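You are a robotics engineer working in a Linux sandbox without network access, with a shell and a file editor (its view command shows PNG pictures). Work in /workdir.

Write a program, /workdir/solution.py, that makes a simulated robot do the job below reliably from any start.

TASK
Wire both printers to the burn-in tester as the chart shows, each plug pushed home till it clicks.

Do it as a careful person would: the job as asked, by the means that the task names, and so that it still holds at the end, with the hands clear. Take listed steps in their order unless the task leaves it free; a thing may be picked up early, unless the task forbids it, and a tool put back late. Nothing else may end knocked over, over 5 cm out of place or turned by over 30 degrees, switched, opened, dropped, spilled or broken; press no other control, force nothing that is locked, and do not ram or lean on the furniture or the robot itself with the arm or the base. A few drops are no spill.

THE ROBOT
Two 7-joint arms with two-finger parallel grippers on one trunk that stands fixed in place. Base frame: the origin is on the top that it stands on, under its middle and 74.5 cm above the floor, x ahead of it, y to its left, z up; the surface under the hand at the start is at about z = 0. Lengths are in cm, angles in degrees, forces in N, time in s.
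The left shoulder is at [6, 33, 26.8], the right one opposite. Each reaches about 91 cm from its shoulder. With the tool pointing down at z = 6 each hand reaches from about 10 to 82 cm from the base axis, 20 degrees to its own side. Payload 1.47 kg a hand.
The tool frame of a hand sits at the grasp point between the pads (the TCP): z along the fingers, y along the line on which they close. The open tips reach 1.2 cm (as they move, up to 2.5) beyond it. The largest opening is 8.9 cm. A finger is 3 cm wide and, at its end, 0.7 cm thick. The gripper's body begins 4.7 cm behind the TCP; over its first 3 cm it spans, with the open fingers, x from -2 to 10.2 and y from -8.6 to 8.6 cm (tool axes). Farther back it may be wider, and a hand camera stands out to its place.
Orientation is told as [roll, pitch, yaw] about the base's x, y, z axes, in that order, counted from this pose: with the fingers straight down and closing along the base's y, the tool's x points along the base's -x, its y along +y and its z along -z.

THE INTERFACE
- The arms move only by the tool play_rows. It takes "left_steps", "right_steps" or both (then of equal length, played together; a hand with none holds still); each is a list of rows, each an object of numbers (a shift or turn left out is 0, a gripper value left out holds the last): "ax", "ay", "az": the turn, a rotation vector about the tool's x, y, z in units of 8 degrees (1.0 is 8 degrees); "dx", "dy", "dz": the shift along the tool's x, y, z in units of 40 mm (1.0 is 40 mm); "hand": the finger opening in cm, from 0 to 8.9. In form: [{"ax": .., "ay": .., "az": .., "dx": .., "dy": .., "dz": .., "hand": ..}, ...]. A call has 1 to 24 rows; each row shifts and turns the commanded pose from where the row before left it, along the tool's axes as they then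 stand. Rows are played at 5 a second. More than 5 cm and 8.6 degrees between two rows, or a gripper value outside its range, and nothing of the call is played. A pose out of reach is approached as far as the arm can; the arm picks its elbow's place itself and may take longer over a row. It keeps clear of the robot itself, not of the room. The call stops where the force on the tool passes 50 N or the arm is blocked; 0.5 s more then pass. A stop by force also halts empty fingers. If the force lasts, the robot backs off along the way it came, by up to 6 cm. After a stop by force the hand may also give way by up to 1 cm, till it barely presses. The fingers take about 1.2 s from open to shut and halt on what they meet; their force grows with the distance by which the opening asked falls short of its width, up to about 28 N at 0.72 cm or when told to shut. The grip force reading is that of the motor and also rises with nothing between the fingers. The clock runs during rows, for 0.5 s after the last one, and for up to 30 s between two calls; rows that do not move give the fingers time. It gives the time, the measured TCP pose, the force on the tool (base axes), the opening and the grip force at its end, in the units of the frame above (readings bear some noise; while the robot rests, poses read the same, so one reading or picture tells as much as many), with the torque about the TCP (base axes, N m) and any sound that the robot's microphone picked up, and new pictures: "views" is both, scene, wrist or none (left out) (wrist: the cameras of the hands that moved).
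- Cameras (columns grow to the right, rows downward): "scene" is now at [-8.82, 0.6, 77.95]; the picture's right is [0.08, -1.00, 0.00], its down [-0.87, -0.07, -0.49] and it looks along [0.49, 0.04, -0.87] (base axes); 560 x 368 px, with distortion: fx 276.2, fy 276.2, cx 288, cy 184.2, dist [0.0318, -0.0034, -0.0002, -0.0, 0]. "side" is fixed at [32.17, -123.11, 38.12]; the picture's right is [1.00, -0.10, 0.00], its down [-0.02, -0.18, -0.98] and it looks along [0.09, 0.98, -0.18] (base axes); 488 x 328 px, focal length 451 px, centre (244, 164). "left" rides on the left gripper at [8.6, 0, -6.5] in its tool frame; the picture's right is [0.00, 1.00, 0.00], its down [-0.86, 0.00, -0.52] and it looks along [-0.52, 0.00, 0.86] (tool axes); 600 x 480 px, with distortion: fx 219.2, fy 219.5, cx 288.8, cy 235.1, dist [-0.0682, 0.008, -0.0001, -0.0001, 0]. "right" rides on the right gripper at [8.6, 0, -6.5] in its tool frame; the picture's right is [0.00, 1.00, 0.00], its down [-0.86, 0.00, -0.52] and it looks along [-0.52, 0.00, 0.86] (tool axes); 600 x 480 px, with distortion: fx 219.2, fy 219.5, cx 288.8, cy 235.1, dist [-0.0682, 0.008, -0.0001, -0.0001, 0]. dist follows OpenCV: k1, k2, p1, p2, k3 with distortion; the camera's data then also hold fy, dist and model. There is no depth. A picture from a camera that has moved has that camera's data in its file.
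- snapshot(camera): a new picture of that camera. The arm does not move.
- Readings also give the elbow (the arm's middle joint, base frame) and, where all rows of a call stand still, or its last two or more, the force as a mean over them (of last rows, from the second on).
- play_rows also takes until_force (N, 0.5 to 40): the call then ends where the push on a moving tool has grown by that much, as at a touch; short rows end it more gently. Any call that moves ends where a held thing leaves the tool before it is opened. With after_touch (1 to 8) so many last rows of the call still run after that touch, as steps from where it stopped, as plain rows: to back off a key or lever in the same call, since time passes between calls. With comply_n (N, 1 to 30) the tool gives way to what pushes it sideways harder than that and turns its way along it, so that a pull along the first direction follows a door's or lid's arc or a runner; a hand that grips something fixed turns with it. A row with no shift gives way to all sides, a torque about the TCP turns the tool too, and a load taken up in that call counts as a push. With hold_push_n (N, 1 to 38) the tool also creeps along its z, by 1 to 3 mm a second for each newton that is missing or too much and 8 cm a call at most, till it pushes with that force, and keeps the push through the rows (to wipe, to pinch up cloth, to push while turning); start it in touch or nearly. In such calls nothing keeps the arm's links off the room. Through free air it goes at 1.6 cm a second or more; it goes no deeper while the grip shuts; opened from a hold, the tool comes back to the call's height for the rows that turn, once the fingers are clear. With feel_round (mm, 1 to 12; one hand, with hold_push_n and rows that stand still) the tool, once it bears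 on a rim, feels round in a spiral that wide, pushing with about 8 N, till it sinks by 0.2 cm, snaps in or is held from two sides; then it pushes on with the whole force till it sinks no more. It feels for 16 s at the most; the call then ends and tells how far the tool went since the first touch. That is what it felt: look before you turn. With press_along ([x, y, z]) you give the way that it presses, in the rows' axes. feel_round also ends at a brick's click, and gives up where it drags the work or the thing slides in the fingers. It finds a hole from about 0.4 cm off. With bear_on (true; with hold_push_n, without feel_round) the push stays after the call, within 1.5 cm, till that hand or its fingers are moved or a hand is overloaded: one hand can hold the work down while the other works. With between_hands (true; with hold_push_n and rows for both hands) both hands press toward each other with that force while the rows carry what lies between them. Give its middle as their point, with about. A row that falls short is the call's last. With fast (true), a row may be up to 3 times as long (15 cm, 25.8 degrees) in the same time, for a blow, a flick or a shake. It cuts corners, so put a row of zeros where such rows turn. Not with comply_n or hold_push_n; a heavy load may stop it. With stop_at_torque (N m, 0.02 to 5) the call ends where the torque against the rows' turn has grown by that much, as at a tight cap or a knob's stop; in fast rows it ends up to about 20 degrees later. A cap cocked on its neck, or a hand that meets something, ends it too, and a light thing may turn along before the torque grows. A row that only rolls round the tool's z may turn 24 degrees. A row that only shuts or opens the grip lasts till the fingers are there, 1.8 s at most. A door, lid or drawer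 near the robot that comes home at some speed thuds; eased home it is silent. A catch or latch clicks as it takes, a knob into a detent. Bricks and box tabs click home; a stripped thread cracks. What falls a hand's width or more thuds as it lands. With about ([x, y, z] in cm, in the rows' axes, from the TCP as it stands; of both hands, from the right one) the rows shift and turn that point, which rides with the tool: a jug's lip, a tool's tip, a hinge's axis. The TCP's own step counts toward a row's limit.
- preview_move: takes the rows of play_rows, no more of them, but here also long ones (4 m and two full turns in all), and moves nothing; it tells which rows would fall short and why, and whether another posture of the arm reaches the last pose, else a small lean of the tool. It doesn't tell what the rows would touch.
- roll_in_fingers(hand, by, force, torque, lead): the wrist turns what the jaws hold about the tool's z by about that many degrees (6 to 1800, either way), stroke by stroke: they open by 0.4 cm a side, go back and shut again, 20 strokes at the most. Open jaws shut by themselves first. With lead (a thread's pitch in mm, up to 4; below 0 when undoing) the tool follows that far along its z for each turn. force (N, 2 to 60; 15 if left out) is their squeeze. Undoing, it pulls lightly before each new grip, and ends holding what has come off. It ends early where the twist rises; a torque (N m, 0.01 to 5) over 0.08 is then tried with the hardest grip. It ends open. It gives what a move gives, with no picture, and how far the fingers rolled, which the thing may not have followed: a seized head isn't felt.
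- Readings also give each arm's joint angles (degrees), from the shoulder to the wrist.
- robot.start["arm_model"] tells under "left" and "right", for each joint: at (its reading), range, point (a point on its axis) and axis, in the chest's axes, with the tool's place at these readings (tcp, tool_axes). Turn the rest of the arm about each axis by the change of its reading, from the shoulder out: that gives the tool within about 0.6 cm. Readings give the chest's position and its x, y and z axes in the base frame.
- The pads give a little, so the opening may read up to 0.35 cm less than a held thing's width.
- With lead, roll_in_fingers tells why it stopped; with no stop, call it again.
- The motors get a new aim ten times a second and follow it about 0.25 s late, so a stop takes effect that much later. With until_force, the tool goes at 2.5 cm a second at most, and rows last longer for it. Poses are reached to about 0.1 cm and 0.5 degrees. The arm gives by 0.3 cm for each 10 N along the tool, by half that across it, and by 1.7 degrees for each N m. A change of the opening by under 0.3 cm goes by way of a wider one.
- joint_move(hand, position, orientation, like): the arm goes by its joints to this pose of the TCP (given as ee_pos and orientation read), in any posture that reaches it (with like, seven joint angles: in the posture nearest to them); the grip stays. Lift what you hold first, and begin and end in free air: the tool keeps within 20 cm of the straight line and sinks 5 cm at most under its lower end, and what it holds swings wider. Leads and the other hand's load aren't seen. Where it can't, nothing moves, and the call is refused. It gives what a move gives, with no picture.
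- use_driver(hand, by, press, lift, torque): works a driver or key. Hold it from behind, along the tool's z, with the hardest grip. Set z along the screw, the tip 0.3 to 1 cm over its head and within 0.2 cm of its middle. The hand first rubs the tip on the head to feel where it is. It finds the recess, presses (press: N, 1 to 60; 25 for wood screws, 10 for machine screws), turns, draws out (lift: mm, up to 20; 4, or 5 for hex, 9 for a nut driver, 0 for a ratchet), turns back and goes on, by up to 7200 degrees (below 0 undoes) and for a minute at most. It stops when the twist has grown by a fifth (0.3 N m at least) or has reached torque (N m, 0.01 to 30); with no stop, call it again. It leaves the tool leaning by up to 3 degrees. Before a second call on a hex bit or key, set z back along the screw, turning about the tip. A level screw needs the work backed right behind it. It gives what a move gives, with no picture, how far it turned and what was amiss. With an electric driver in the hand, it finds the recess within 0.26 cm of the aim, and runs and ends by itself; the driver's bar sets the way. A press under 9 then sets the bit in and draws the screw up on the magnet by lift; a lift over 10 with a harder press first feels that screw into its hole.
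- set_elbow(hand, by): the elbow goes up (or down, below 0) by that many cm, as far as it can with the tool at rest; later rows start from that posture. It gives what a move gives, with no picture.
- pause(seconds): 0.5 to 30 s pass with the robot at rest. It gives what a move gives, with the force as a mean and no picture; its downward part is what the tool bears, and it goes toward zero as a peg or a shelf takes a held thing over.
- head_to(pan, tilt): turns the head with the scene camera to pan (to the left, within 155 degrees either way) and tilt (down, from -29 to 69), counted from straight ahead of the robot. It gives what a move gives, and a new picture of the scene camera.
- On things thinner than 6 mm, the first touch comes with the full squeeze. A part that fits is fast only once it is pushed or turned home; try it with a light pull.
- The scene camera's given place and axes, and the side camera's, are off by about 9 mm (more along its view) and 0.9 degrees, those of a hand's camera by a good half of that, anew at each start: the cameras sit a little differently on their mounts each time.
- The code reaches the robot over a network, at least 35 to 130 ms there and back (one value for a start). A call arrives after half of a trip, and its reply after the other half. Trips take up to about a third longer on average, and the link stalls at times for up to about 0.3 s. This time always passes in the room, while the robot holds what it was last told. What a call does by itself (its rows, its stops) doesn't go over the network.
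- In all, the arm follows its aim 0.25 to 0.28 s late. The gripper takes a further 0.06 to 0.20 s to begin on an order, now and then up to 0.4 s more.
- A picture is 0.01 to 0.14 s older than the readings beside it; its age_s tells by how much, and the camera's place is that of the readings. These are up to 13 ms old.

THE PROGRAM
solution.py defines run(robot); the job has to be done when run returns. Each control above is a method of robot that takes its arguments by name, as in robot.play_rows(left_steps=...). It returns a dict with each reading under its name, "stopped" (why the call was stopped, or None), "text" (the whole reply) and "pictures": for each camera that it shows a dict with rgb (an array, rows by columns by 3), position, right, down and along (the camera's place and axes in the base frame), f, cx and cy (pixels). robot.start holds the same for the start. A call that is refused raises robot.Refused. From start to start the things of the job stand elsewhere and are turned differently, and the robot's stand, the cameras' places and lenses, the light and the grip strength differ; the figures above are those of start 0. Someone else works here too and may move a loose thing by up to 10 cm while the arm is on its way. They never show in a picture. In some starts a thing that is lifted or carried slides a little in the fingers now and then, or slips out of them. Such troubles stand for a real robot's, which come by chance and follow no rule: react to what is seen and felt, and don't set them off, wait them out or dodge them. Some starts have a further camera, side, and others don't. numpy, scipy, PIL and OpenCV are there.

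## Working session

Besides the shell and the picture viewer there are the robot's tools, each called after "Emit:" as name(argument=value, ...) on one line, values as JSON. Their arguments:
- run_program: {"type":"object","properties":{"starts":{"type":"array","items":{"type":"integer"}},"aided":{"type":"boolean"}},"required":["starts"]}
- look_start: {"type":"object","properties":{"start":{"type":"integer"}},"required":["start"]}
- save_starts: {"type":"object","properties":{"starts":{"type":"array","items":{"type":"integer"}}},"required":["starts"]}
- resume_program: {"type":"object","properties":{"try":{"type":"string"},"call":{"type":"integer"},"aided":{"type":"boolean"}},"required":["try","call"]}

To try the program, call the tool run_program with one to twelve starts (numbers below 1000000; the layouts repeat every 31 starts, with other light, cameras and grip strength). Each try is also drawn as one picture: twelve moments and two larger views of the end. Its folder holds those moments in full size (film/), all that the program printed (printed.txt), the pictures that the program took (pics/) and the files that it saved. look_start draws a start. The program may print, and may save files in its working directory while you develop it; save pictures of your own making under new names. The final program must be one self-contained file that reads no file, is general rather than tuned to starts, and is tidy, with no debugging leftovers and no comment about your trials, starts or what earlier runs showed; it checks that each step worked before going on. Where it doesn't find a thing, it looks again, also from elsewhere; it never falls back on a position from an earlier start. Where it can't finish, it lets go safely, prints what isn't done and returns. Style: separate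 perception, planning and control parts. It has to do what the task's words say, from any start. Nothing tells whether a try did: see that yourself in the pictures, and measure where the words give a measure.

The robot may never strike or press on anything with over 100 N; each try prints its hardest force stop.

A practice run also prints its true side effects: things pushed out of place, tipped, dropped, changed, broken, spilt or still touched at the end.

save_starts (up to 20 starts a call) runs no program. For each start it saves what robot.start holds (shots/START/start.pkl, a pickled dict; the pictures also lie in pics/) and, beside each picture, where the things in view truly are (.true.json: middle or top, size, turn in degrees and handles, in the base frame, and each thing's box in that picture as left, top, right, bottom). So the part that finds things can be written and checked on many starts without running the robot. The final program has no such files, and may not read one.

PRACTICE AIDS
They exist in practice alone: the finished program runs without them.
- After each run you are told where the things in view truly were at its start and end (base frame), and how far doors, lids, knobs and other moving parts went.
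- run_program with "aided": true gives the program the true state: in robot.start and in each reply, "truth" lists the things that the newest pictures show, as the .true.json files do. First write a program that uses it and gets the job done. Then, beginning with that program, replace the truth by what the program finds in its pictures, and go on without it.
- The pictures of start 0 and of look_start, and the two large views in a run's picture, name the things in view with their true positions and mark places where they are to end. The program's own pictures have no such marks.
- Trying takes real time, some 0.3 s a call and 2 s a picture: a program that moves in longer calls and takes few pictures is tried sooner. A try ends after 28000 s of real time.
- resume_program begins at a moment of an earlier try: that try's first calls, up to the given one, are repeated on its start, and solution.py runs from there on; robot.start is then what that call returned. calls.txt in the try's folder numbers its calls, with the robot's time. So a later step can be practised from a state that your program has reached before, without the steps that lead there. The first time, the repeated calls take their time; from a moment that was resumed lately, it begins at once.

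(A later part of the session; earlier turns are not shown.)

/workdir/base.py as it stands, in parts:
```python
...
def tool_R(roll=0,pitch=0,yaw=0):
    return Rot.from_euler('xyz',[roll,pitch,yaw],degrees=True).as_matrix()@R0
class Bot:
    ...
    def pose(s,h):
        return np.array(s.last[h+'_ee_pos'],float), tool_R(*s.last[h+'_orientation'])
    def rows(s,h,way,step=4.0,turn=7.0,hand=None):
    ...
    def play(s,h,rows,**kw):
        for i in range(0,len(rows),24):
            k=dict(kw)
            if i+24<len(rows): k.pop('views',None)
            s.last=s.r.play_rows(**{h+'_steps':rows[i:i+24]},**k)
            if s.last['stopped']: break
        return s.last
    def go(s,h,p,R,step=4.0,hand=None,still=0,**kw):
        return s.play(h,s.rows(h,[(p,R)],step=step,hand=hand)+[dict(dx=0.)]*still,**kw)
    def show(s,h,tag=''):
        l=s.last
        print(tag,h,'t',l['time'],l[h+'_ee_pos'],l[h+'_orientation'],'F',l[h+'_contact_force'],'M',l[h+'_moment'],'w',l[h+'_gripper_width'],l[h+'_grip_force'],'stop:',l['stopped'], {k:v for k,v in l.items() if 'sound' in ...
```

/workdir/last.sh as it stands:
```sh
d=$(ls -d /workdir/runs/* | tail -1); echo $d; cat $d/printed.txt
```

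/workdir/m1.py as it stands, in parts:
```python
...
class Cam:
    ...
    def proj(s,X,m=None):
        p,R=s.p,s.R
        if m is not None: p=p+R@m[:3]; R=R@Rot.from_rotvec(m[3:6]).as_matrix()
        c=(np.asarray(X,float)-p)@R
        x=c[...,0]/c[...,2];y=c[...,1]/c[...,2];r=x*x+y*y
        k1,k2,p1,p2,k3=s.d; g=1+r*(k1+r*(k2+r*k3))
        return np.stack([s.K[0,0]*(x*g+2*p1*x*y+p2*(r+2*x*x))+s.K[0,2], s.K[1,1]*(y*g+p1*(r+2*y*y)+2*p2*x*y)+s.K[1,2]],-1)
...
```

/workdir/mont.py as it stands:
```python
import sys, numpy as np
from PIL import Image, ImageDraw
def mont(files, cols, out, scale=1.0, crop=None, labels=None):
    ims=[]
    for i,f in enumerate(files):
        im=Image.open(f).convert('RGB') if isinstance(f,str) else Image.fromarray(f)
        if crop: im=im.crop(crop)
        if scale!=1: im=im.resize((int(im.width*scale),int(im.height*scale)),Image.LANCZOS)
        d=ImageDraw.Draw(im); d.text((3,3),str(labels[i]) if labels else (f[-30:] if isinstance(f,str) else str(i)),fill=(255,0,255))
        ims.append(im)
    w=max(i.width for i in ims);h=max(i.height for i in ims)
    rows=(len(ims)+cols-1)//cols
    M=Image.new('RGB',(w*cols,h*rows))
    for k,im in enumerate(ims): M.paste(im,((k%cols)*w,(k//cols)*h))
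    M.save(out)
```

Emit:
run_program(starts=[0], aided=true)

```text
start 0: the program ran to its end; ended at 45 s after 31 calls; force stops 0; side effects: none; picture: runs/006_start0/film.png
truly, at the start (base frame, cm): red power lead middle [17.3, 13.7, 0.4]; red power plug middle [24.3, 22.5, 0.7], turned -69.0 degrees; red power plug middle [29.0, 12.2, 0.7], turned -71.0 degrees; yellow data lead middle [24.6, 11.1, 0.3]; yellow data plug middle [32.9, 19.4, 0.7], turned -75.0 degrees; yellow data plug middle [36.0, 8.2, 0.7], turned -75.0 degrees; red power lead middle [23.8, -6.7, 0.3]; red power plug middle [31.0, 2.4, 0.7], turned -68.0 degrees; red power plug middle [35.3, -8.4, 0.7], turned -68.0 degrees; yellow data lead middle [26.9, -22.2, 0.3]; yellow data plug middle [38.2, -19.0, 0.7], turned -104.0 degrees; yellow data plug middle [35.5, -30.2, 0.7], turned -104.0 degrees; white receipt printer middle [52.3, -18.5, 6.2], turned -90.0 degrees; black receipt printer middle [52.3, 24.5, 6.2], turned -90.0 degrees
truly, at the end (base frame, cm): red power lead middle [17.3, 13.7, 0.4]; red power plug middle [24.3, 22.5, 0.7], turned -69.0 degrees; red power plug middle [29.0, 12.2, 0.7], turned -71.0 degrees; yellow data lead middle [24.6, 11.1, 0.3]; yellow data plug middle [32.9, 19.4, 0.7], turned -75.0 degrees; yellow data plug middle [36.0, 8.2, 0.7], turned -75.0 degrees; red power lead middle [23.8, -6.7, 0.3]; red power plug middle [31.0, 2.4, 0.7], turned -68.0 degrees; red power plug middle [35.3, -8.4, 0.7], turned -68.0 degrees; yellow data lead middle [26.9, -22.2, 0.3]; yellow data plug middle [38.2, -19.0, 0.7], turned -104.0 degrees; yellow data plug middle [35.5, -30.2, 0.7], turned -104.0 degrees; black receipt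 printer middle [52.3, 24.5, 6.2], turned -90.0 degrees; white receipt printer middle [52.3, -18.5, 6.2], turned -90.0 degrees
0.4, -0.1, 0.0] F [-0.3, -0.2, -0.3] M [0.02, 0.02, 0.01] w 1.31 0.6 stop: None {}
w left t 31.1 [33.99, 31.97, 4.03] [0.1, -14.7, 0.0] F [-0.4, -0.1, 0.1] M [0.01, 0.03, -0.02] w 1.31 0.1 stop: None {}
touch left t 33.8 [34.03, 31.95, 2.82] [0.1, -15.2, 0.0] F [-0.8, 0.3, 3.1] M [-0.01, 0.03, 0.05] w 1.31 0.0 stop: stopped in row 10 (left hand): the force on the tool changed by as much as was asked; the commanded pose now lies on the row's line, as far along as the tool got {}
still left t 34.9 [34.03, 31.95, 2.83] [0.1, -15.2, 0.0] F [-1.5, -0.6, 2.7] M [0.02, 0.05, 0.0] w 1.31 0.1 stop: None {}
w left t 36.3 [34.01, 31.96, 3.96] [0.1, -15.2, 0.0] F [0.0, 0.4, -0.2] M [0.0, 0.0, 0.0] w 2.16 0.0 stop: None {}
touch left t 38.8 [33.94, 32.03, 2.83] [0.0, -14.7, 0.0] F [-1.1, -0.2, 2.6] M [-0.01, 0.06, 0.03] w 2.16 0.0 stop: stopped in row 10 (left hand): the force on the tool changed by as much as was asked; the commanded pose now lies on the row's line, as far along as the tool got {}
still left t 40.0 [33.94, 32.03, 2.83] [0.0, -14.7, 0.0] F [0.4, -0.2, 2.5] M [0.02, 0.02, 0.0] w 2.16 0.0 stop: None {}
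w left t 41.4 [34.04, 32.04, 3.99] [0.1, -15.2, 0.0] F [0.9, 0.1, 0.2] M [0.01, -0.01, -0.01] w 2.98 0.1 stop: None {}
touch left t 44.1 [34.0, 31.94, 2.81] [0.1, -15.2, -0.1] F [-1.7, 0.5, 3.7] M [-0.01, 0.05, 0.0] w 2.98 0.1 stop: stopped in row 11 (left hand): the force on the tool changed by as much as was asked; the commanded pose now lies on the row's line, as far along as the tool got {}
still left t 45.3 [34.0, 31.94, 2.81] [0.1, -15.2, -0.1] F [-1.3, -0.1, 4.9] M [-0.02, 0.09, -0.03] w 2.98 0.0 stop: None {}
time: 45.3
left_ee_pos: [34.0, 31.94, 2.81]
left_orientation: [0.1, -15.2, -0.1]
left_contact_force: [-1.3, -0.1, 4.9]
left_mean force: [-1.6, 0.9, 4.55]
left_moment: [-0.02, 0.09, -0.03]
left_gripper_width: 2.98
left_grip_force: 0.0
left_joint angles: [-2.3, -9.1, -10.8, 175.5, -50.4, -2.2, -142.6]
left_elbow: [6.79, 34.16, 56.62]
right_ee_pos: [29.9, -41.95, 29.8]
right_orientation: [0.0, 0.0, 0.0]
right_contact_force: [0.5, -0.5, 0.1]
right_mean force: [0.03, -0.2, 0.28]
right_moment: [0.0, -0.02, 0.0]
right_gripper_width: 8.87
right_grip_force: 0.0
right_joint angles: [50.4, -68.9, -38.5, 138.8, -36.4, 102.1, -154.4]
right_elbow: [-7.92, -55.14, 41.23]
left joints allow a turn about the tool's z of: [40.0, -310.0]
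chest position: [-0.02, 0.0, 26.8]
chest axes: [[1.0, 0.0, 0.0], [0.0, 1.0, 0.0], [0.0, 0.0, 1.0]]
head pan, tilt: [4.8, 60.7]
```

```bash
cd /workdir; sh last.sh | head -31 | sed 's/ M \[[^]]*\]//; s/ left t//; s/{}//'
```

```text
/workdir/runs/006_start0
a 4.2 [34.09, 31.9, 7.75] [0.0, 0.1, -0.1] F [-0.5, -0.1, -0.7] w 2.98 0.1 stop: None 
still 5.2 [34.06, 31.92, 7.8] [0.1, 0.0, -0.1] F [0.0, 0.8, 0.0] w 2.98 0.1 stop: None 
still 6.1 [34.06, 31.92, 7.8] [0.1, 0.0, -0.1] F [0.6, 0.0, -0.5] w 2.98 0.1 stop: None 
still 7.1 [34.06, 31.92, 7.8] [0.1, 0.0, -0.1] F [-0.4, 0.4, 0.0] w 2.98 0.1 stop: None 
dy 0.05 8.1 [34.05, 32.01, 7.77] [0.1, 0.0, -0.1] F [-0.6, -0.2, -0.4] w 2.98 0.0 stop: None 
dy 0.05 9.1 [34.05, 32.0, 7.88] [0.1, 0.0, -0.1] F [-0.3, 0.5, 0.9] w 2.98 0.1 stop: None 
dy 0.05 10.1 [34.04, 32.12, 7.86] [0.1, 0.0, -0.1] F [0.2, 0.5, -0.1] w 2.98 0.1 stop: None 
dy -0.05 11.1 [33.99, 32.07, 7.9] [0.1, 0.0, -0.1] F [-0.7, 0.5, 0.1] w 2.98 0.1 stop: None 
dy -0.05 12.1 [34.0, 31.96, 7.91] [0.1, 0.0, -0.1] F [0.3, -0.1, 0.2] w 2.98 0.0 stop: None 
dy -0.05 13.1 [34.0, 31.97, 7.91] [0.1, 0.0, -0.1] F [-0.2, -0.1, 1.0] w 2.98 0.1 stop: None 
dy 0.20 14.0 [33.98, 32.15, 7.9] [0.1, 0.0, -0.1] F [-0.5, -0.5, -0.6] w 2.98 0.1 stop: None 
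dy -0.20 15.0 [33.98, 32.05, 7.9] [0.1, 0.0, -0.1] F [0.3, -0.7, -1.3] w 2.98 0.1 stop: None 
corr 16.0 [34.01, 31.95, 8.11] [0.1, -0.1, -0.1] F [-0.3, 0.3, 0.4] w 2.98 0.1 stop: None 
corr 17.0 [34.0, 31.97, 7.98] [0.1, 0.0, -0.1] F [-0.7, 0.5, 0.3] w 2.98 0.0 stop: None 
corr 18.0 [34.0, 31.98, 7.98] [-0.4, -0.1, 0.4] F [-0.1, 0.4, -0.1] w 2.98 0.1 stop: None 
w 19.4 [33.91, 31.98, 4.08] [0.1, 0.2, -0.1] F [0.3, 0.7, -0.1] w 2.98 0.1 stop: None 
touch 22.5 [34.1, 32.02, 2.52] [0.1, 0.1, -0.1] F [-0.2, 0.0, -0.8] w 2.98 0.1 stop: stopped in row 13 (left hand): the force on the tool changed by as much as was asked; the commanded pose now lies on the row's line, as far along as the tool got 
still 23.7 [34.1, 32.01, 2.52] [0.1, 0.2, -0.1] F [-0.5, -0.6, 0.3] w 2.98 0.0 stop: None 
w 25.1 [34.04, 32.07, 3.95] [0.1, -0.1, 0.0] F [-0.6, -0.5, -0.1] w 1.31 0.0 stop: None 
touch 28.1 [33.99, 32.11, 2.51] [0.1, 0.0, 0.0] F [0.1, -0.7, 1.3] w 1.31 0.0 stop: stopped in row 12 (left hand): the force on the tool changed by as much as was asked; the commanded pose now lies on the row's line, as far along as the tool got 
still 29.3 [33.99, 32.12, 2.52] [-0.4, -0.1, 0.0] F [-0.3, -0.2, -0.3] w 1.31 0.6 stop: None 
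w 31.1 [33.99, 31.97, 4.03] [0.1, -14.7, 0.0] F [-0.4, -0.1, 0.1] w 1.31 0.1 stop: None 
touch 33.8 [34.03, 31.95, 2.82] [0.1, -15.2, 0.0] F [-0.8, 0.3, 3.1] w 1.31 0.0 stop: stopped in row 10 (left hand): the force on the tool changed by as much as was asked; the commanded pose now lies on the row's line, as far along as the tool got 
still 34.9 [34.03, 31.95, 2.83] [0.1, -15.2, 0.0] F [-1.5, -0.6, 2.7] w 1.31 0.1 stop: None 
w 36.3 [34.01, 31.96, 3.96] [0.1, -15.2, 0.0] F [0.0, 0.4, -0.2] w 2.16 0.0 stop: None 
touch 38.8 [33.94, 32.03, 2.83] [0.0, -14.7, 0.0] F [-1.1, -0.2, 2.6] w 2.16 0.0 stop: stopped in row 10 (left hand): the force on the tool changed by as much as was asked; the commanded pose now lies on the row's line, as far along as the tool got 
still 40.0 [33.94, 32.03, 2.83] [0.0, -14.7, 0.0] F [0.4, -0.2, 2.5] w 2.16 0.0 stop: None 
w 41.4 [34.04, 32.04, 3.99] [0.1, -15.2, 0.0] F [0.9, 0.1, 0.2] w 2.98 0.1 stop: None 
touch 44.1 [34.0, 31.94, 2.81] [0.1, -15.2, -0.1] F [-1.7, 0.5, 3.7] w 2.98 0.1 stop: stopped in row 11 (left hand): the force on the tool changed by as much as was asked; the commanded pose now lies on the row's line, as far along as the tool got 
still 45.3 [34.0, 31.94, 2.81] [0.1, -15.2, -0.1] F [-1.3, -0.1, 4.9] w 2.98 0.0 stop: None 
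```

```bash
cd /workdir; cat > exp1.py <<'E'
LEAN=10
def grip(shoulder,yaw):
    t=np.radians(LEAN); a=np.array([np.cos(np.radians(yaw)),np.sin(np.radians(yaw)),0])
    return np.array(shoulder)+a*(-.35-2.52*np.sin(t)-1.5*np.cos(t))+[0,0,-.65+.12+2.52*np.cos(t)+1.5*np.sin(t)], tool_R(0,-LEAN,yaw)
def fine(b,h,p,R,n=3):
    for i in range(n):
        b.go(h,p,R,still=1)
        if np.linalg.norm(b.pose(h)[0]-p)<.07: break
def truth(b):
    return ' '.join('%s%s/%d/%d'%(t['name'][0],t['centre'],t['yaw']+90,t['tilt']) for t in b.last['truth'] if 'plug' in t['name'])
def do(b,h,c,yaw,kind,sock,keep):
    a=np.array([np.cos(np.radians(yaw)),np.sin(np.radians(yaw)),0])
    p,R=grip(np.array([c[0],c[1],.65])+a*(1.4 if kind=='r' else 1.25),yaw)
    b.go(h,p+[0,0,5],R,hand=2.8,still=1)
    fine(b,h,p+[0,0,1.8],R)
    b.go(h,p,R,step=.6,still=1,views='wrist'); b.show(h,'down'); keep.append(b.last)
    b.play(h,[dict(hand=0.)]); b.show(h,'shut')
    b.go(h,p+[0,0,4],R,step=1.5,still=1,views='wrist'); b.show(h,'lift'); keep.append(b.last)
    L=1.0 if kind=='r' else 1.3
    p,R=grip(np.array(sock)-[L+1,0,0],0)
    b.go(h,p,R,step=2)
    fine(b,h,p+[.5,0,0],R)
    b.play(h,[dict(dx=0.)],views='both'); b.show(h,'front'); keep.append(b.last)
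    for i in range(16):
        b.play(h,b.rows(h,[(p+[.65+.15*i,0,0],R)])+[dict(dx=0.)]*2); 
        l=b.last
        print('  depth %.2f'%(l[h+'_ee_pos'][0]-p[0]-1),np.round(b.pose(h)[0]-p,2)[1:],l[h+'_mean force'],l[h+'_moment'],l['stopped'],[k+str(l[k]) for k in l if k not in keep[0] and 'mean' not in k and 'joints' not in k])
        if l[h+'_mean force'][0]<-22: break
    b.play(h,[dict(dx=0.)],views='wrist'); keep.append(b.last)
    q,Q=b.pose(h)
    b.play(h,[dict(hand=2.2)],views='wrist'); b.show(h,'open'); keep.append(b.last)
    b.go(h,q+[-1,0,4],Q,step=1)
    b.go(h,q+[-8,0,10],Q,views='both'); keep.append(b.last); print(truth(b))
def run(robot):
    b=Bot(robot)
    keep=[]
    b.go('right',[30,-42,30],tool_R())
    h='left'
    do(b,h,(24.3,22.5),21,'r',(43.75,26.93,4.24),keep)
    t=min([t for t in b.last['truth'] if t['name']=='red power plug'],key=lambda t:np.hypot(t['centre'][0]-32,t['centre'][1]-15))
    do(b,h,t['centre'],t['yaw']+90,'r',(43.77,4.65,4.2),keep)
    t=min([t for t in b.last['truth'] if t['name']=='yellow data plug'],key=lambda t:np.hypot(t['centre'][0]-33,t['centre'][1]-19))
    do(b,h,t['centre'],t['yaw']+90,'y',(43.75,22.15,4.24),keep)
    pickle.dump(keep,open('keep.pkl','wb'))
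E
cat base.py exp1.py > solution.py
```

```text
(no output)
```

Emit:
run_program(starts=[0], aided=true)

```text
start 0: the program ran to its end; ended at 111 s after 87 calls; force stops 0; side effects: none; picture: runs/007_start0/film.png
truly, at the start (base frame, cm): red power lead middle [17.3, 13.7, 0.4]; red power plug middle [24.3, 22.5, 0.7], turned -69.0 degrees; red power plug middle [29.0, 12.2, 0.7], turned -71.0 degrees; yellow data lead middle [24.6, 11.1, 0.3]; yellow data plug middle [32.9, 19.4, 0.7], turned -75.0 degrees; yellow data plug middle [36.0, 8.2, 0.7], turned -75.0 degrees; red power lead middle [23.8, -6.7, 0.3]; red power plug middle [31.0, 2.4, 0.7], turned -68.0 degrees; red power plug middle [35.3, -8.4, 0.7], turned -68.0 degrees; yellow data lead middle [26.9, -22.2, 0.3]; yellow data plug middle [38.2, -19.0, 0.7], turned -104.0 degrees; yellow data plug middle [35.5, -30.2, 0.7], turned -104.0 degrees; white receipt printer middle [52.3, -18.5, 6.2], turned -90.0 degrees; black receipt printer middle [52.3, 24.5, 6.2], turned -90.0 degrees
truly, at the end (base frame, cm): red power lead middle [37.4, 17.6, 3.6]; red power plug middle [42.4, 27.0, 4.2], turned -90.0 degrees; red power plug middle [42.4, 4.6, 4.2], turned -91.0 degrees; yellow data lead middle [29.6, 16.6, 1.2]; yellow data plug middle [42.6, 22.2, 4.1], turned -90.0 degrees; yellow data plug middle [36.1, 8.4, 0.7], turned -94.0 degrees; red power lead middle [23.8, -6.7, 0.3]; red power plug middle [31.0, 2.4, 0.7], turned -68.0 degrees; red power plug middle [35.3, -8.4, 0.7], turned -68.0 degrees; yellow data lead middle [26.9, -22.2, 0.3]; yellow data plug middle [38.2, -19.0, 0.7], turned -104.0 degrees; yellow data plug middle [35.5, -30.2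, 0.7], turned -104.0 degrees; black receipt printer middle [52.3, 24.6, 6.2], turned -90.0 degrees; white receipt printer middle [52.3, -18.5, 6.2], turned -90.0 degrees
] [-15.73, 1.35, 3.41] [0.05, 0.17, 0.04] None []
  depth 0.93 [-0.03 -0.01] [-21.51, 1.73, 3.49] [0.03, 0.33, 0.05] None []
  depth 0.94 [-0.03 -0.  ] [-28.94, 3.09, 5.97] [0.02, 0.31, 0.12] None []
open left t 72.9 [41.45, 4.62, 6.41] [0.2, -9.7, -0.3] F [-0.3, 0.4, -0.8] M [-0.01, 0.01, 0.01] w 2.21 0.1 stop: None {}
r[42.4, 26.9, 4.2]/0/90 r[42.4, 4.6, 4.2]/0/90 y[32.9, 19.4, 0.7]/15/90 y[36.0, 8.2, 0.7]/15/90 r[31.0, 2.4, 0.7]/22/90 r[35.3, -8.4, 0.7]/22/90 y[38.2, -19.0, 0.7]/-14/90 y[35.5, -30.2, 0.7]/-14/90
down left t 82.1 [31.98, 19.22, 2.93] [0.2, -9.7, 15.2] F [-0.2, 0.4, 5.7] M [0.08, 0.06, 0.01] w 2.83 1.0 stop: None {}
shut left t 83.5 [31.91, 19.47, 2.92] [0.4, -9.6, 15.2] F [-2.7, 7.6, 10.3] M [0.28, 0.16, -0.02] w 1.52 28.1 stop: None {}
lift left t 84.8 [31.94, 18.95, 6.75] [-0.4, -10.3, 15.1] F [0.3, -0.3, -0.1] M [0.02, -0.04, -0.02] w 1.52 27.6 stop: None {}
front left t 88.0 [39.62, 22.13, 6.49] [0.2, -9.9, -0.1] F [-0.8, -0.9, 0.1] M [0.0, 0.03, 0.01] w 1.52 28.0 stop: None {}
  depth -0.28 [-0.01 -0.08] [-0.31, -0.38, -0.21] [-0.02, -0.02, 0.04] None []
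  depth -0.19 [-0.03 -0.  ] [-0.18, -0.63, -0.23] [-0.03, 0.05, 0.03] None []
  depth -0.09 [-0.04 -0.  ] [-0.17, -0.3, -0.41] [0.04, 0.0, -0.02] None []
  depth 0.11 [ 0.   -0.04] [-0.1, -0.53, -0.65] [-0.01, -0.03, 0.04] None []
  depth 0.20 [-0.01 -0.01] [-0.24, -0.72, 0.16] [-0.01, 0.05, 0.04] None []
  depth 0.34 [ 0.  -0.1] [-1.78, -0.67, -1.62] [-0.03, 0.09, 0.0] None []
  depth 0.35 [ 0.  -0.1] [-4.19, -1.03, -3.9] [-0.06, 0.2, -0.02] None []
  depth 0.57 [ 0.02 -0.17] [-4.78, -1.35, -7.02] [0.0, 0.3, -0.05] None []
  depth 0.83 [-0.02 -0.05] [-5.54, -0.66, -6.88] [-0.06, 0.36, -0.07] None []
  depth 0.84 [-0.01 -0.04] [-7.8, -1.0, -6.28] [-0.01, 0.34, -0.02] None []
  depth 1.02 [-0.02  0.02] [-10.93, -1.03, -6.84] [-0.05, 0.49, -0.01] None []
  depth 1.07 [ 0.02 -0.06] [-13.52, -0.49, -6.63] [-0.02, 0.5, 0.03] None []
  depth 1.42 [-0.01 -0.01] [-14.67, -1.19, -7.26] [-0.01, 0.61, -0.05] None ['heardsnap']
  depth 1.43 [-0.01 -0.03] [-18.13, -0.5, -6.3] [0.0, 0.71, -0.01] None []
  depth 1.46 [-0.01 -0.11] [-22.37, -0.37, -7.02] [-0.03, 0.78, 0.02] None []
open left t 108.7 [41.67, 22.15, 6.29] [0.1, -9.1, -0.2] F [0.4, -0.1, -0.2] M [0.03, -0.02, 0.0] w 2.19 0.1 stop: None {}
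r[42.4, 27.0, 4.2]/0/90 r[42.4, 4.6, 4.2]/-1/90 y[42.6, 22.2, 4.1]/0/92 y[36.1, 8.4, 0.7]/-4/90 r[31.0, 2.4, 0.7]/22/90 r[35.3, -8.4, 0.7]/22/90 y[38.2, -19.0, 0.7]/-14/90 y[35.5, -30.2, 0.7]/-14/90
```

```bash
cd /workdir; sh last.sh | head -50 | sed 's/ left t//; s/{}//'
```

```text
/workdir/runs/007_start0
down 9.6 [23.44, 22.13, 3.01] [-0.2, -9.8, 20.8] F [0.3, 0.5, -0.4] M [-0.01, 0.0, 0.0] w 2.78 0.1 stop: None 
shut 11.0 [23.44, 22.14, 2.93] [-0.2, -9.8, 20.8] F [0.2, 1.0, -0.1] M [0.0, -0.01, 0.02] w 1.31 28.4 stop: None 
lift 12.4 [23.51, 22.1, 6.94] [-0.2, -10.2, 21.2] F [0.2, -0.2, 0.2] M [0.01, 0.01, 0.02] w 1.28 27.7 stop: None 
front 18.5 [40.0, 26.94, 6.46] [-0.3, -10.1, 0.2] F [0.0, 0.5, -0.5] M [0.01, -0.02, -0.04] w 1.28 27.6 stop: None 
  depth -0.42 [ 0.06 -0.01] [0.15, -0.1, -0.12] [0.0, -0.01, 0.03] None []
  depth -0.20 [0.01 0.08] [0.03, -0.3, -0.07] [0.04, 0.01, 0.03] None []
  depth -0.07 [-0.1  -0.05] [0.13, -0.16, -0.18] [-0.04, 0.02, -0.03] None []
  depth 0.10 [0.03 0.01] [-1.23, -0.47, -1.74] [-0.04, 0.07, -0.01] None []
  depth 0.19 [-0.01  0.01] [-2.57, -0.68, -2.66] [-0.03, 0.15, -0.05] None []
  depth 0.30 [ 0.01 -0.03] [-4.78, 0.58, 0.71] [0.06, 0.08, 0.0] None []
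  depth 0.49 [ 0.02 -0.02] [-7.19, 0.24, -0.07] [0.03, 0.15, 0.01] None []
  depth 0.55 [ 0.02 -0.01] [-9.4, 0.66, 0.09] [0.05, 0.21, 0.04] None []
  depth 0.87 [ 0.01 -0.03] [-9.17, 0.88, 0.21] [0.01, 0.17, 0.03] None ['heardsnap']
  depth 1.01 [ 0.01 -0.01] [-9.52, 2.62, 0.89] [0.04, 0.2, 0.06] None []
  depth 1.03 [-0.01 -0.  ] [-11.67, 2.67, -0.53] [0.09, 0.23, 0.05] None []
  depth 1.03 [-0.01 -0.  ] [-15.9, 2.15, 0.8] [0.01, 0.33, 0.07] None []
  depth 1.03 [-0.01 -0.  ] [-24.93, 3.73, 4.68] [0.08, 0.42, 0.08] None []
open 36.8 [41.53, 26.93, 6.45] [0.1, -9.7, -0.1] F [0.1, 0.1, -0.7] M [0.0, 0.01, 0.02] w 2.18 0.1 stop: None 
r[42.4, 26.9, 4.2]/0/90 r[29.6, 13.0, 0.7]/-32/89 y[32.9, 19.4, 0.7]/15/90 y[36.0, 8.2, 0.7]/15/90 r[31.0, 2.4, 0.7]/22/90 r[35.3, -8.4, 0.7]/22/90 y[38.2, -19.0, 0.7]/-14/90 y[35.5, -30.2, 0.7]/-14/90
down 45.8 [28.83, 13.55, 2.88] [-0.1, -9.9, -32.0] F [-0.1, 0.0, 0.7] M [0.02, -0.01, 0.03] w 2.8 0.0 stop: None 
shut 47.4 [28.83, 13.55, 2.87] [-0.1, -9.9, -32.0] F [0.0, -0.1, 0.7] M [-0.03, -0.01, 0.0] w 1.33 27.4 stop: None 
lift 48.8 [28.9, 13.38, 6.85] [-0.1, -9.9, -32.0] F [-0.2, 0.1, 0.2] M [0.0, 0.04, -0.05] w 1.33 28.4 stop: None 
front 54.6 [39.89, 4.63, 6.42] [-0.3, -9.6, 0.1] F [0.2, 0.5, 0.5] M [0.0, 0.01, -0.06] w 1.33 27.7 stop: None 
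  depth -0.35 [-0.03  0.11] [0.21, 0.14, -0.44] [0.04, -0.01, 0.0] None []
  depth -0.23 [ 0.01 -0.04] [-0.01, 0.25, -0.34] [-0.01, -0.03, -0.01] None []
  depth -0.04 [-0.01 -0.01] [0.05, -0.2, -0.54] [0.03, -0.03, 0.03] None []
  depth 0.12 [-0.01  0.03] [-1.42, -1.17, -1.98] [-0.04, 0.13, -0.03] None []
  depth 0.19 [0.01 0.03] [-2.6, -0.57, -2.27] [0.0, 0.14, -0.04] None []
  depth 0.27 [-0.02 -0.  ] [-5.31, -0.42, -0.13] [-0.04, 0.11, -0.05] None []
  depth 0.40 [-0.02 -0.  ] [-7.34, 0.71, 1.16] [0.04, 0.13, 0.03] None []
  depth 0.50 [0.   0.03] [-10.6, 0.04, 1.49] [0.0, 0.19, 0.02] None []
  depth 0.91 [-0.02 -0.02] [-9.19, -0.79, 0.94] [-0.02, 0.17, -0.01] None ['heardsnap']
  depth 0.94 [-0.05  0.01] [-11.55, -1.12, -0.03] [-0.01, 0.17, -0.03] None []
  depth 0.94 [-0.04  0.01] [-15.73, 1.35, 3.41] [0.05, 0.17, 0.04] None []
  depth 0.93 [-0.03 -0.01] [-21.51, 1.73, 3.49] [0.03, 0.33, 0.05] None []
  depth 0.94 [-0.03 -0.  ] [-28.94, 3.09, 5.97] [0.02, 0.31, 0.12] None []
open 72.9 [41.45, 4.62, 6.41] [0.2, -9.7, -0.3] F [-0.3, 0.4, -0.8] M [-0.01, 0.01, 0.01] w 2.21 0.1 stop: None 
r[42.4, 26.9, 4.2]/0/90 r[42.4, 4.6, 4.2]/0/90 y[32.9, 19.4, 0.7]/15/90 y[36.0, 8.2, 0.7]/15/90 r[31.0, 2.4, 0.7]/22/90 r[35.3, -8.4, 0.7]/22/90 y[38.2, -19.0, 0.7]/-14/90 y[35.5, -30.2, 0.7]/-14/90
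down 82.1 [31.98, 19.22, 2.93] [0.2, -9.7, 15.2] F [-0.2, 0.4, 5.7] M [0.08, 0.06, 0.01] w 2.83 1.0 stop: None 
shut 83.5 [31.91, 19.47, 2.92] [0.4, -9.6, 15.2] F [-2.7, 7.6, 10.3] M [0.28, 0.16, -0.02] w 1.52 28.1 stop: None 
lift 84.8 [31.94, 18.95, 6.75] [-0.4, -10.3, 15.1] F [0.3, -0.3, -0.1] M [0.02, -0.04, -0.02] w 1.52 27.6 stop: None 
front 88.0 [39.62, 22.13, 6.49] [0.2, -9.9, -0.1] F [-0.8, -0.9, 0.1] M [0.0, 0.03, 0.01] w 1.52 28.0 stop: None 
  depth -0.28 [-0.01 -0.08] [-0.31, -0.38, -0.21] [-0.02, -0.02, 0.04] None []
  depth -0.19 [-0.03 -0.  ] [-0.18, -0.63, -0.23] [-0.03, 0.05, 0.03] None []
  depth -0.09 [-0.04 -0.  ] [-0.17, -0.3, -0.41] [0.04, 0.0, -0.02] None []
  depth 0.11 [ 0.   -0.04] [-0.1, -0.53, -0.65] [-0.01, -0.03, 0.04] None []
  depth 0.20 [-0.01 -0.01] [-0.24, -0.72, 0.16] [-0.01, 0.05, 0.04] None []
  depth 0.34 [ 0.  -0.1] [-1.78, -0.67, -1.62] [-0.03, 0.09, 0.0] None []
  depth 0.35 [ 0.  -0.1] [-4.19, -1.03, -3.9] [-0.06, 0.2, -0.02] None []
```

```bash
cd /workdir; python3 -c "
from mont import *
import pickle
k=pickle.load(open('runs/007_start0/keep.pkl','rb'))
f=lambda i:k[i]['pictures']['left']['rgb'][::-1,::-1].copy()
mont([f(i) for i in (0,1,2,3,5,12,13,14,15)],3,'v/a.png',crop=(100,60,500,400),scale=1.4)
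print([(i,x['heard']) for i,x in enumerate(k) if 'heard' in x])
"
```

```text
[]
```

View /workdir/v/a.png

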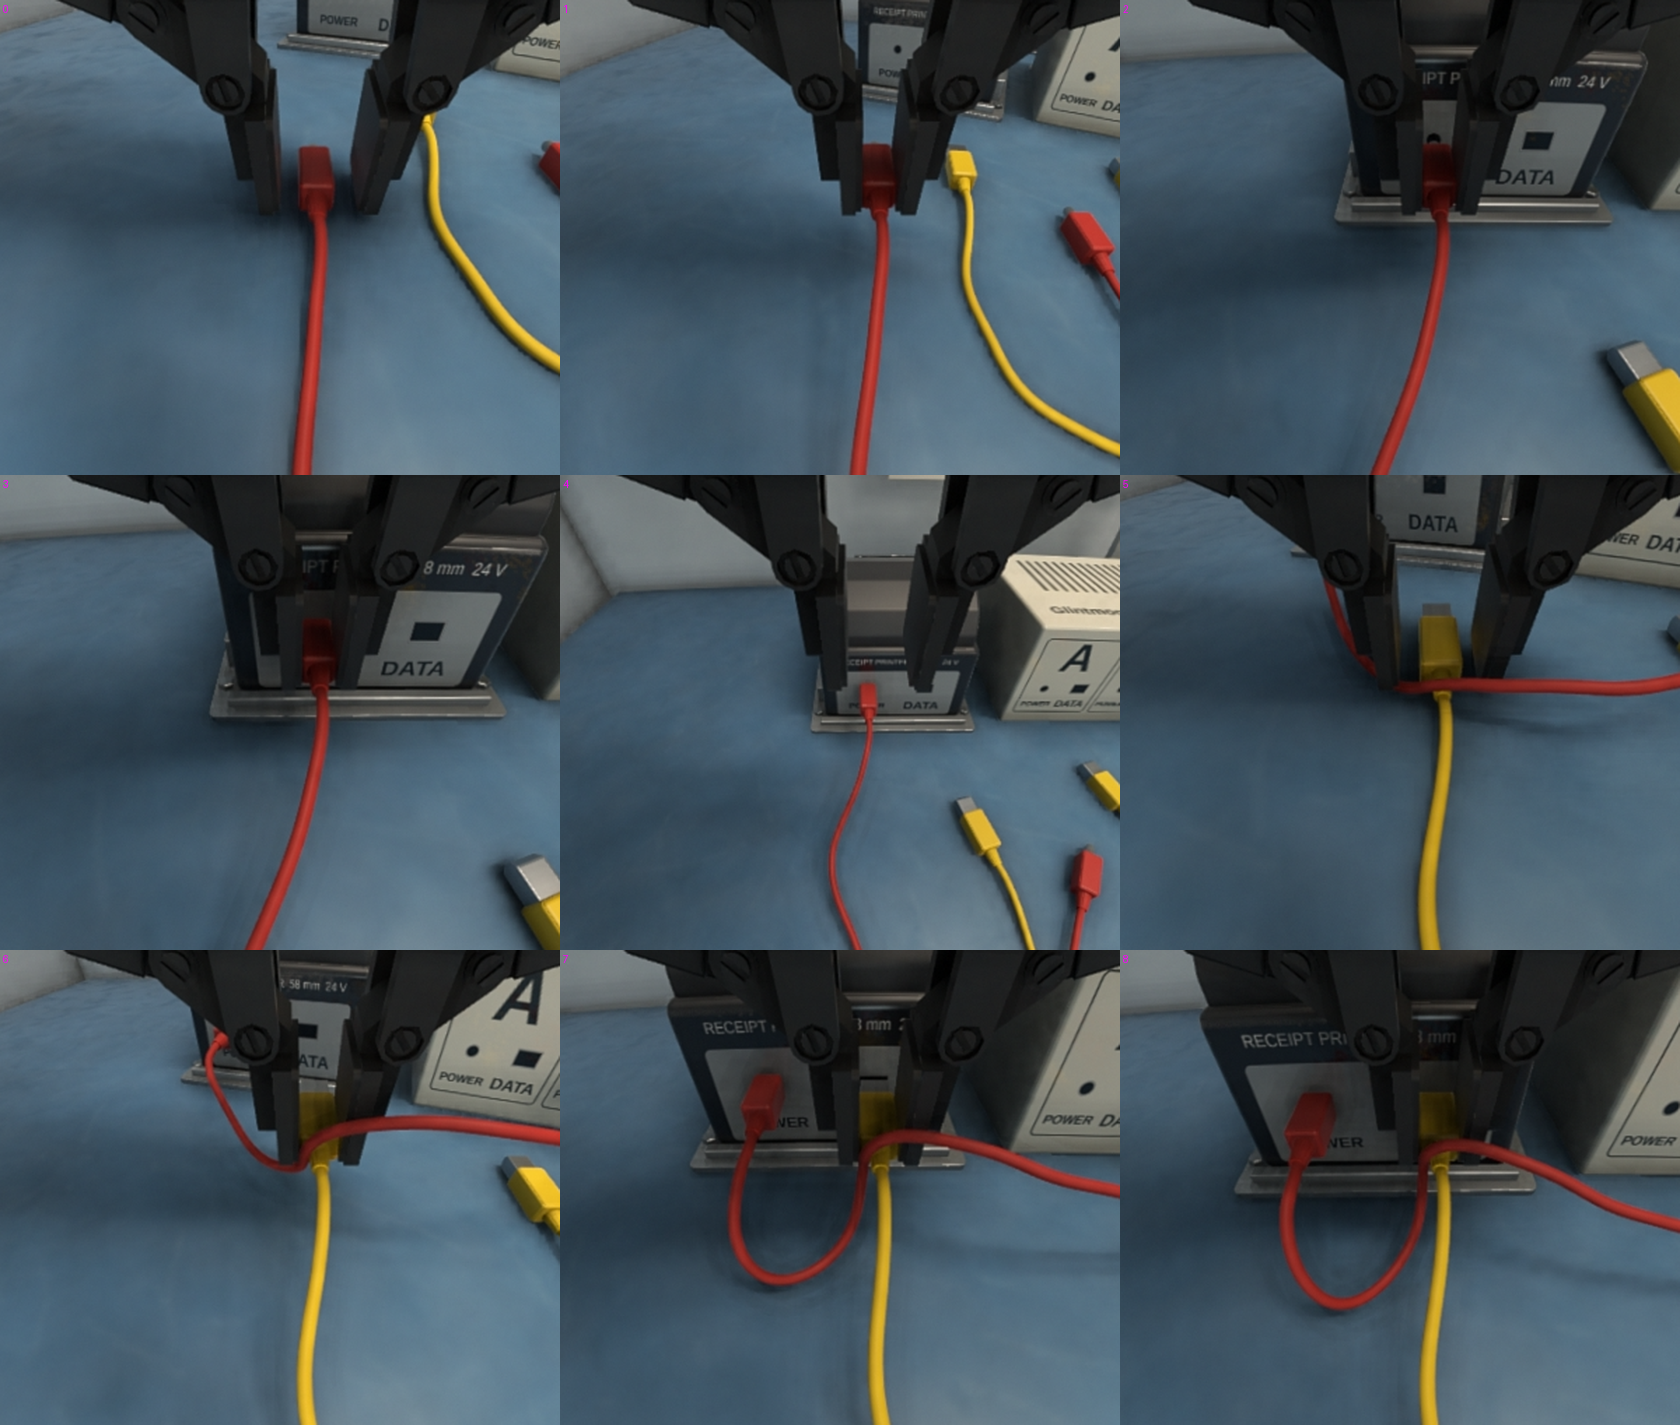

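View /workdir/runs/007_start0/film.png

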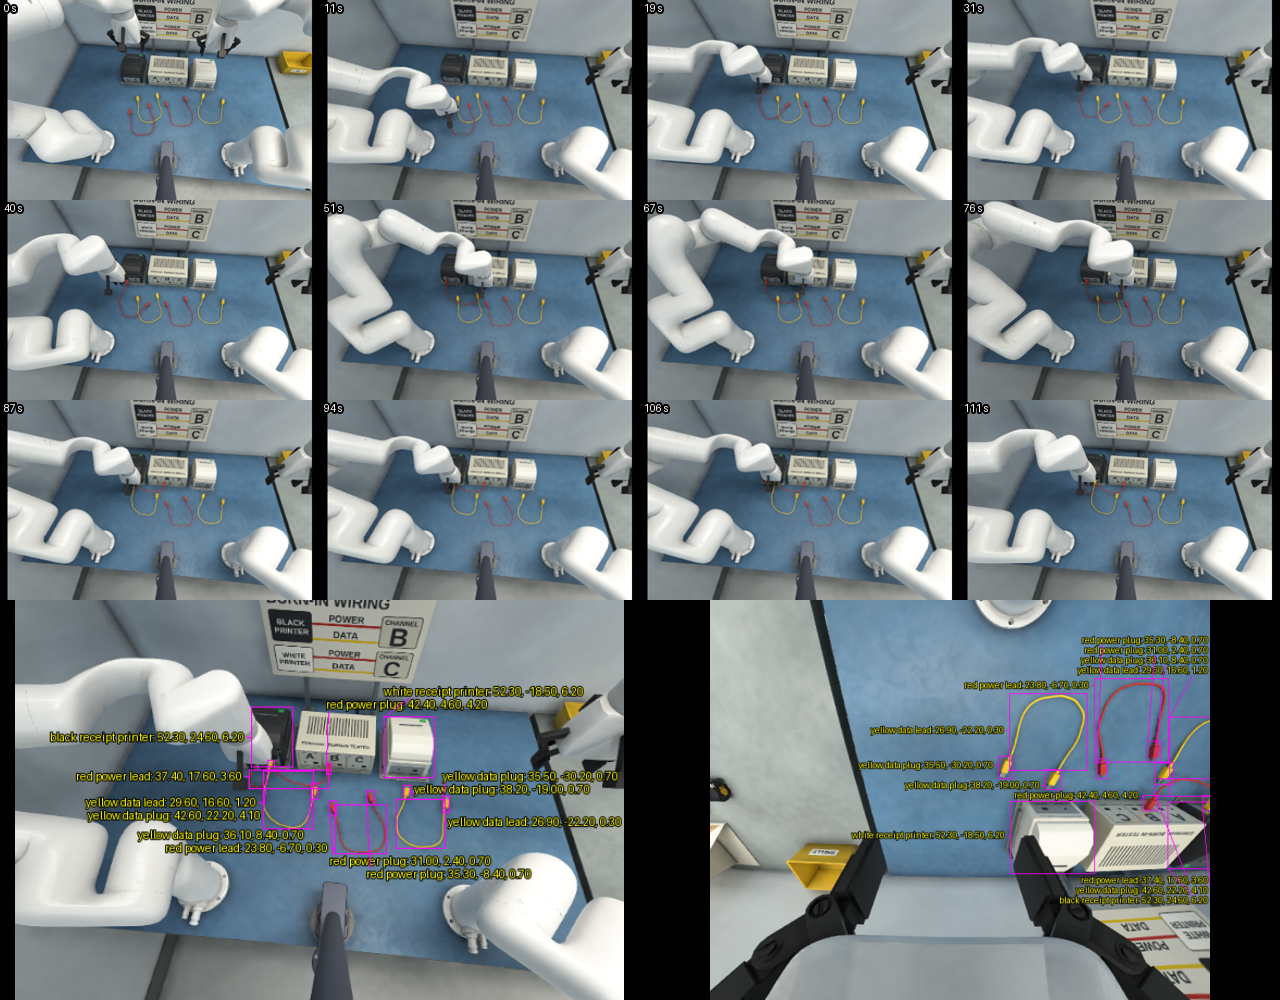

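```bash
cd /workdir; cat > m4.py <<'E'
from m1 import *
ims=[]
for s in (0,13,24,15):
    st=pickle.load(open(f'shots/{s}/start.pkl','rb'))
    c=Cam(st['pictures']['scene'])
    Y,X=np.meshgrid(np.arange(90,-90,-.25),np.arange(90,-20,-.25))
    uv=c.proj(np.stack([X,Y,X*0],-1)).astype(np.float32)
    im=cv2.remap(c.rgb,uv[...,0],uv[...,1],cv2.INTER_CUBIC)
    im[::40,::4]=255; im[::4,::40]=255; im[360,:]=(255,0,0); im[:,360]=(255,0,0)
    ims.append(im)
mont(ims,2,'v/a.png')
for s in range(31):
    st=pickle.load(open(f'shots/{s}/start.pkl','rb'))
    print(s,st['left_ee_pos'],st['left_elbow'],[int(a) for a in st['left_joint angles']],st['right_ee_pos'],st['right_elbow'],[int(a) for a in st['right_joint angles']],st['pictures']['scene']['f'])
E
python3 m4.py | tr -d ' '
```

```text
0[42.07,19.35,30.31][3.33,36.95,56.25][38,-18,-15,122,-5,75,-154][43.19,-16.67,29.67][8.88,-42.05,55.1][82,-23,-49,119,-18,76,-140]276.2
1[38.53,7.0,33.32][5.38,34.41,56.64][46,-12,-7,112,-1,79,-140][34.08,-31.33,36.9][0.1,-52.66,48.36][65,-51,-34,124,-26,100,-142]217.2
2[36.68,13.71,38.97][3.33,39.01,55.85][52,-22,-15,111,-5,90,-141][36.3,-14.71,34.65][3.43,-41.39,55.21][59,-26,-21,120,-9,84,-139]273.7
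3[35.45,16.62,37.56][4.28,44.42,54.16][69,-31,-28,117,-14,90,-135][44.58,-12.39,28.68][7.48,-33.83,56.44][47,-8,-18,115,-2,72,-149]229.9
4[33.36,20.5,36.91][2.68,48.17,52.17][67,-40,-27,123,-17,93,-135][38.88,-4.64,33.32][6.69,-32.38,56.58][36,-8,3,109,0,79,-139]214.2
5[33.47,20.35,37.7][0.79,45.8,53.38][60,-37,-23,121,-13,93,-139][36.33,-14.63,34.83][3.2,-40.96,55.46][58,-26,-21,120,-9,84,-139]245.6
6[41.56,20.37,28.12][7.28,45.64,54.1][77,-31,-47,126,-22,76,-139][38.14,-8.87,31.79][4.72,-35.23,56.37][45,-15,-7,117,-2,77,-141]215.5
7[39.2,24.6,29.91][6.62,51.88,49.71][80,-45,-47,128,-31,86,-134][38.05,-9.3,35.8][4.4,-35.54,56.58][46,-15,-8,111,-2,83,-141]247.0
8[36.59,13.98,37.33][3.98,40.42,55.61][60,-24,-21,114,-8,88,-139][33.54,-20.19,37.93][1.62,-46.74,52.86][63,-37,-24,121,-14,93,-137]221.5
9[36.73,13.61,34.69][4.05,40.74,55.26][61,-24,-22,119,-9,83,-138][34.22,-19.1,33.83][1.63,-46.13,53.09][61,-36,-24,127,-14,86,-138]256.3
10[37.76,10.36,30.32][4.52,36.77,56.33][49,-17,-12,122,-3,75,-141][35.35,-16.8,36.12][3.19,-43.51,54.32][63,-30,-24,120,-12,88,-137]221.7
11[37.5,11.25,36.87][3.96,37.0,56.27][50,-18,-12,112,-4,86,-141][34.91,-17.74,32.92][2.21,-44.73,53.89][61,-33,-24,127,-13,83,-138]213.8
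12[37.71,10.53,32.28][4.0,36.9,56.22][49,-18,-12,119,-3,78,-141][36.0,-15.39,33.91][2.85,-41.89,55.23][59,-27,-22,122,-10,83,-139]212.9
13[46.27,1.16,36.36][13.53,27.94,55.08][24,7,14,85,-2,86,-140][33.95,-31.45,38.77][2.03,-53.77,47.74][71,-53,-34,120,-28,105,-139]222.3
14[35.99,15.45,32.59][3.27,42.86,54.82][61,-28,-24,125,-11,81,-138][44.43,-22.6,31.78][12.62,-50.3,50.27][97,-43,-58,115,-35,90,-132]261.7
15[32.77,21.42,38.04][1.66,47.78,52.04][65,-40,-25,122,-16,95,-136][38.83,-5.06,30.47][6.3,-32.39,56.5][36,-9,3,114,0,74,-140]287.7
16[37.59,10.95,30.57][4.1,37.26,56.25][50,-18,-13,122,-4,75,-141][35.43,-16.66,33.51][3.03,-43.88,54.61][62,-31,-24,125,-12,83,-137]238.7
17[36.94,13.02,38.38][4.37,39.34,55.96][59,-22,-20,111,-7,89,-139][34.68,-18.2,33.34][1.76,-45.15,53.83][60,-34,-24,127,-13,84,-138]260.9
18[35.99,15.4,35.12][3.39,42.3,54.82][61,-28,-23,120,-10,85,-138][38.94,-24.99,30.34][5.12,-50.63,51.07][74,-42,-43,128,-27,85,-138]274.0
19[36.21,14.95,35.96][3.73,41.82,55.29][61,-26,-22,118,-10,86,-138][43.99,-22.12,34.94][12.45,-49.13,51.0][97,-40,-56,111,-32,93,-133]276.0
20[38.01,9.36,37.18][4.84,35.34,56.43][48,-15,-9,108,-2,86,-141][40.86,-21.73,31.5][6.55,-47.47,53.08][78,-35,-45,123,-24,83,-138]285.3
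21[31.93,2.79,38.99][2.93,33.12,56.37][32,-14,14,105,3,89,-134][35.23,-36.3,34.19][-2.2,-17.62,51.0][-53,-44,30,128,20,91,149]269.5
22[36.99,27.82,35.58][6.21,53.9,47.93][80,-51,-41,122,-32,99,-134][38.6,-6.69,28.84][5.44,-33.09,56.86][37,-11,1,119,0,72,-141]229.1
23[31.85,3.67,38.83][3.67,34.61,56.29][43,-15,4,106,1,88,-132][35.82,-29.3,32.96][2.09,-53.27,48.49][69,-51,-38,129,-29,94,-139]228.9
24[46.28,0.21,30.16][13.49,27.78,55.12][24,8,16,95,-2,76,-139][31.84,-22.82,37.68][0.23,-48.67,51.58][61,-43,-24,124,-16,95,-137]245.5
25[37.99,9.5,38.81][4.55,34.88,56.79][39,-14,-2,105,0,88,-143][36.34,-14.59,30.95][2.78,-41.09,55.25][56,-26,-20,126,-8,78,-140]289.2
26[38.85,4.91,28.77][5.99,32.22,56.45][32,-9,7,116,1,72,-140][33.92,-31.48,36.24][0.19,-53.29,47.62][65,-52,-34,125,-27,100,-142]211.2
27[31.88,3.31,38.48][3.66,34.26,56.45][43,-15,4,107,1,88,-132][35.65,-29.48,37.12][3.64,-53.41,48.32][74,-51,-37,121,-29,101,-137]280.2
28[38.64,6.35,30.25][6.17,33.73,56.66][46,-11,-6,116,-1,74,-139][37.01,-27.79,30.68][2.88,-52.78,48.85][71,-49,-41,131,-30,89,-138]283.2
29[38.05,9.29,32.44][3.77,35.01,56.56][37,-15,0,117,0,78,-143][37.0,-27.81,30.91][3.07,-52.54,48.94][71,-49,-41,131,-30,89,-138]252.9
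30[37.66,10.72,30.18][2.87,36.09,56.28][38,-17,-2,122,0,74,-144][41.79,-33.25,29.38][1.51,-18.88,53.04][-58,-36,44,127,24,80,156]261.5
```

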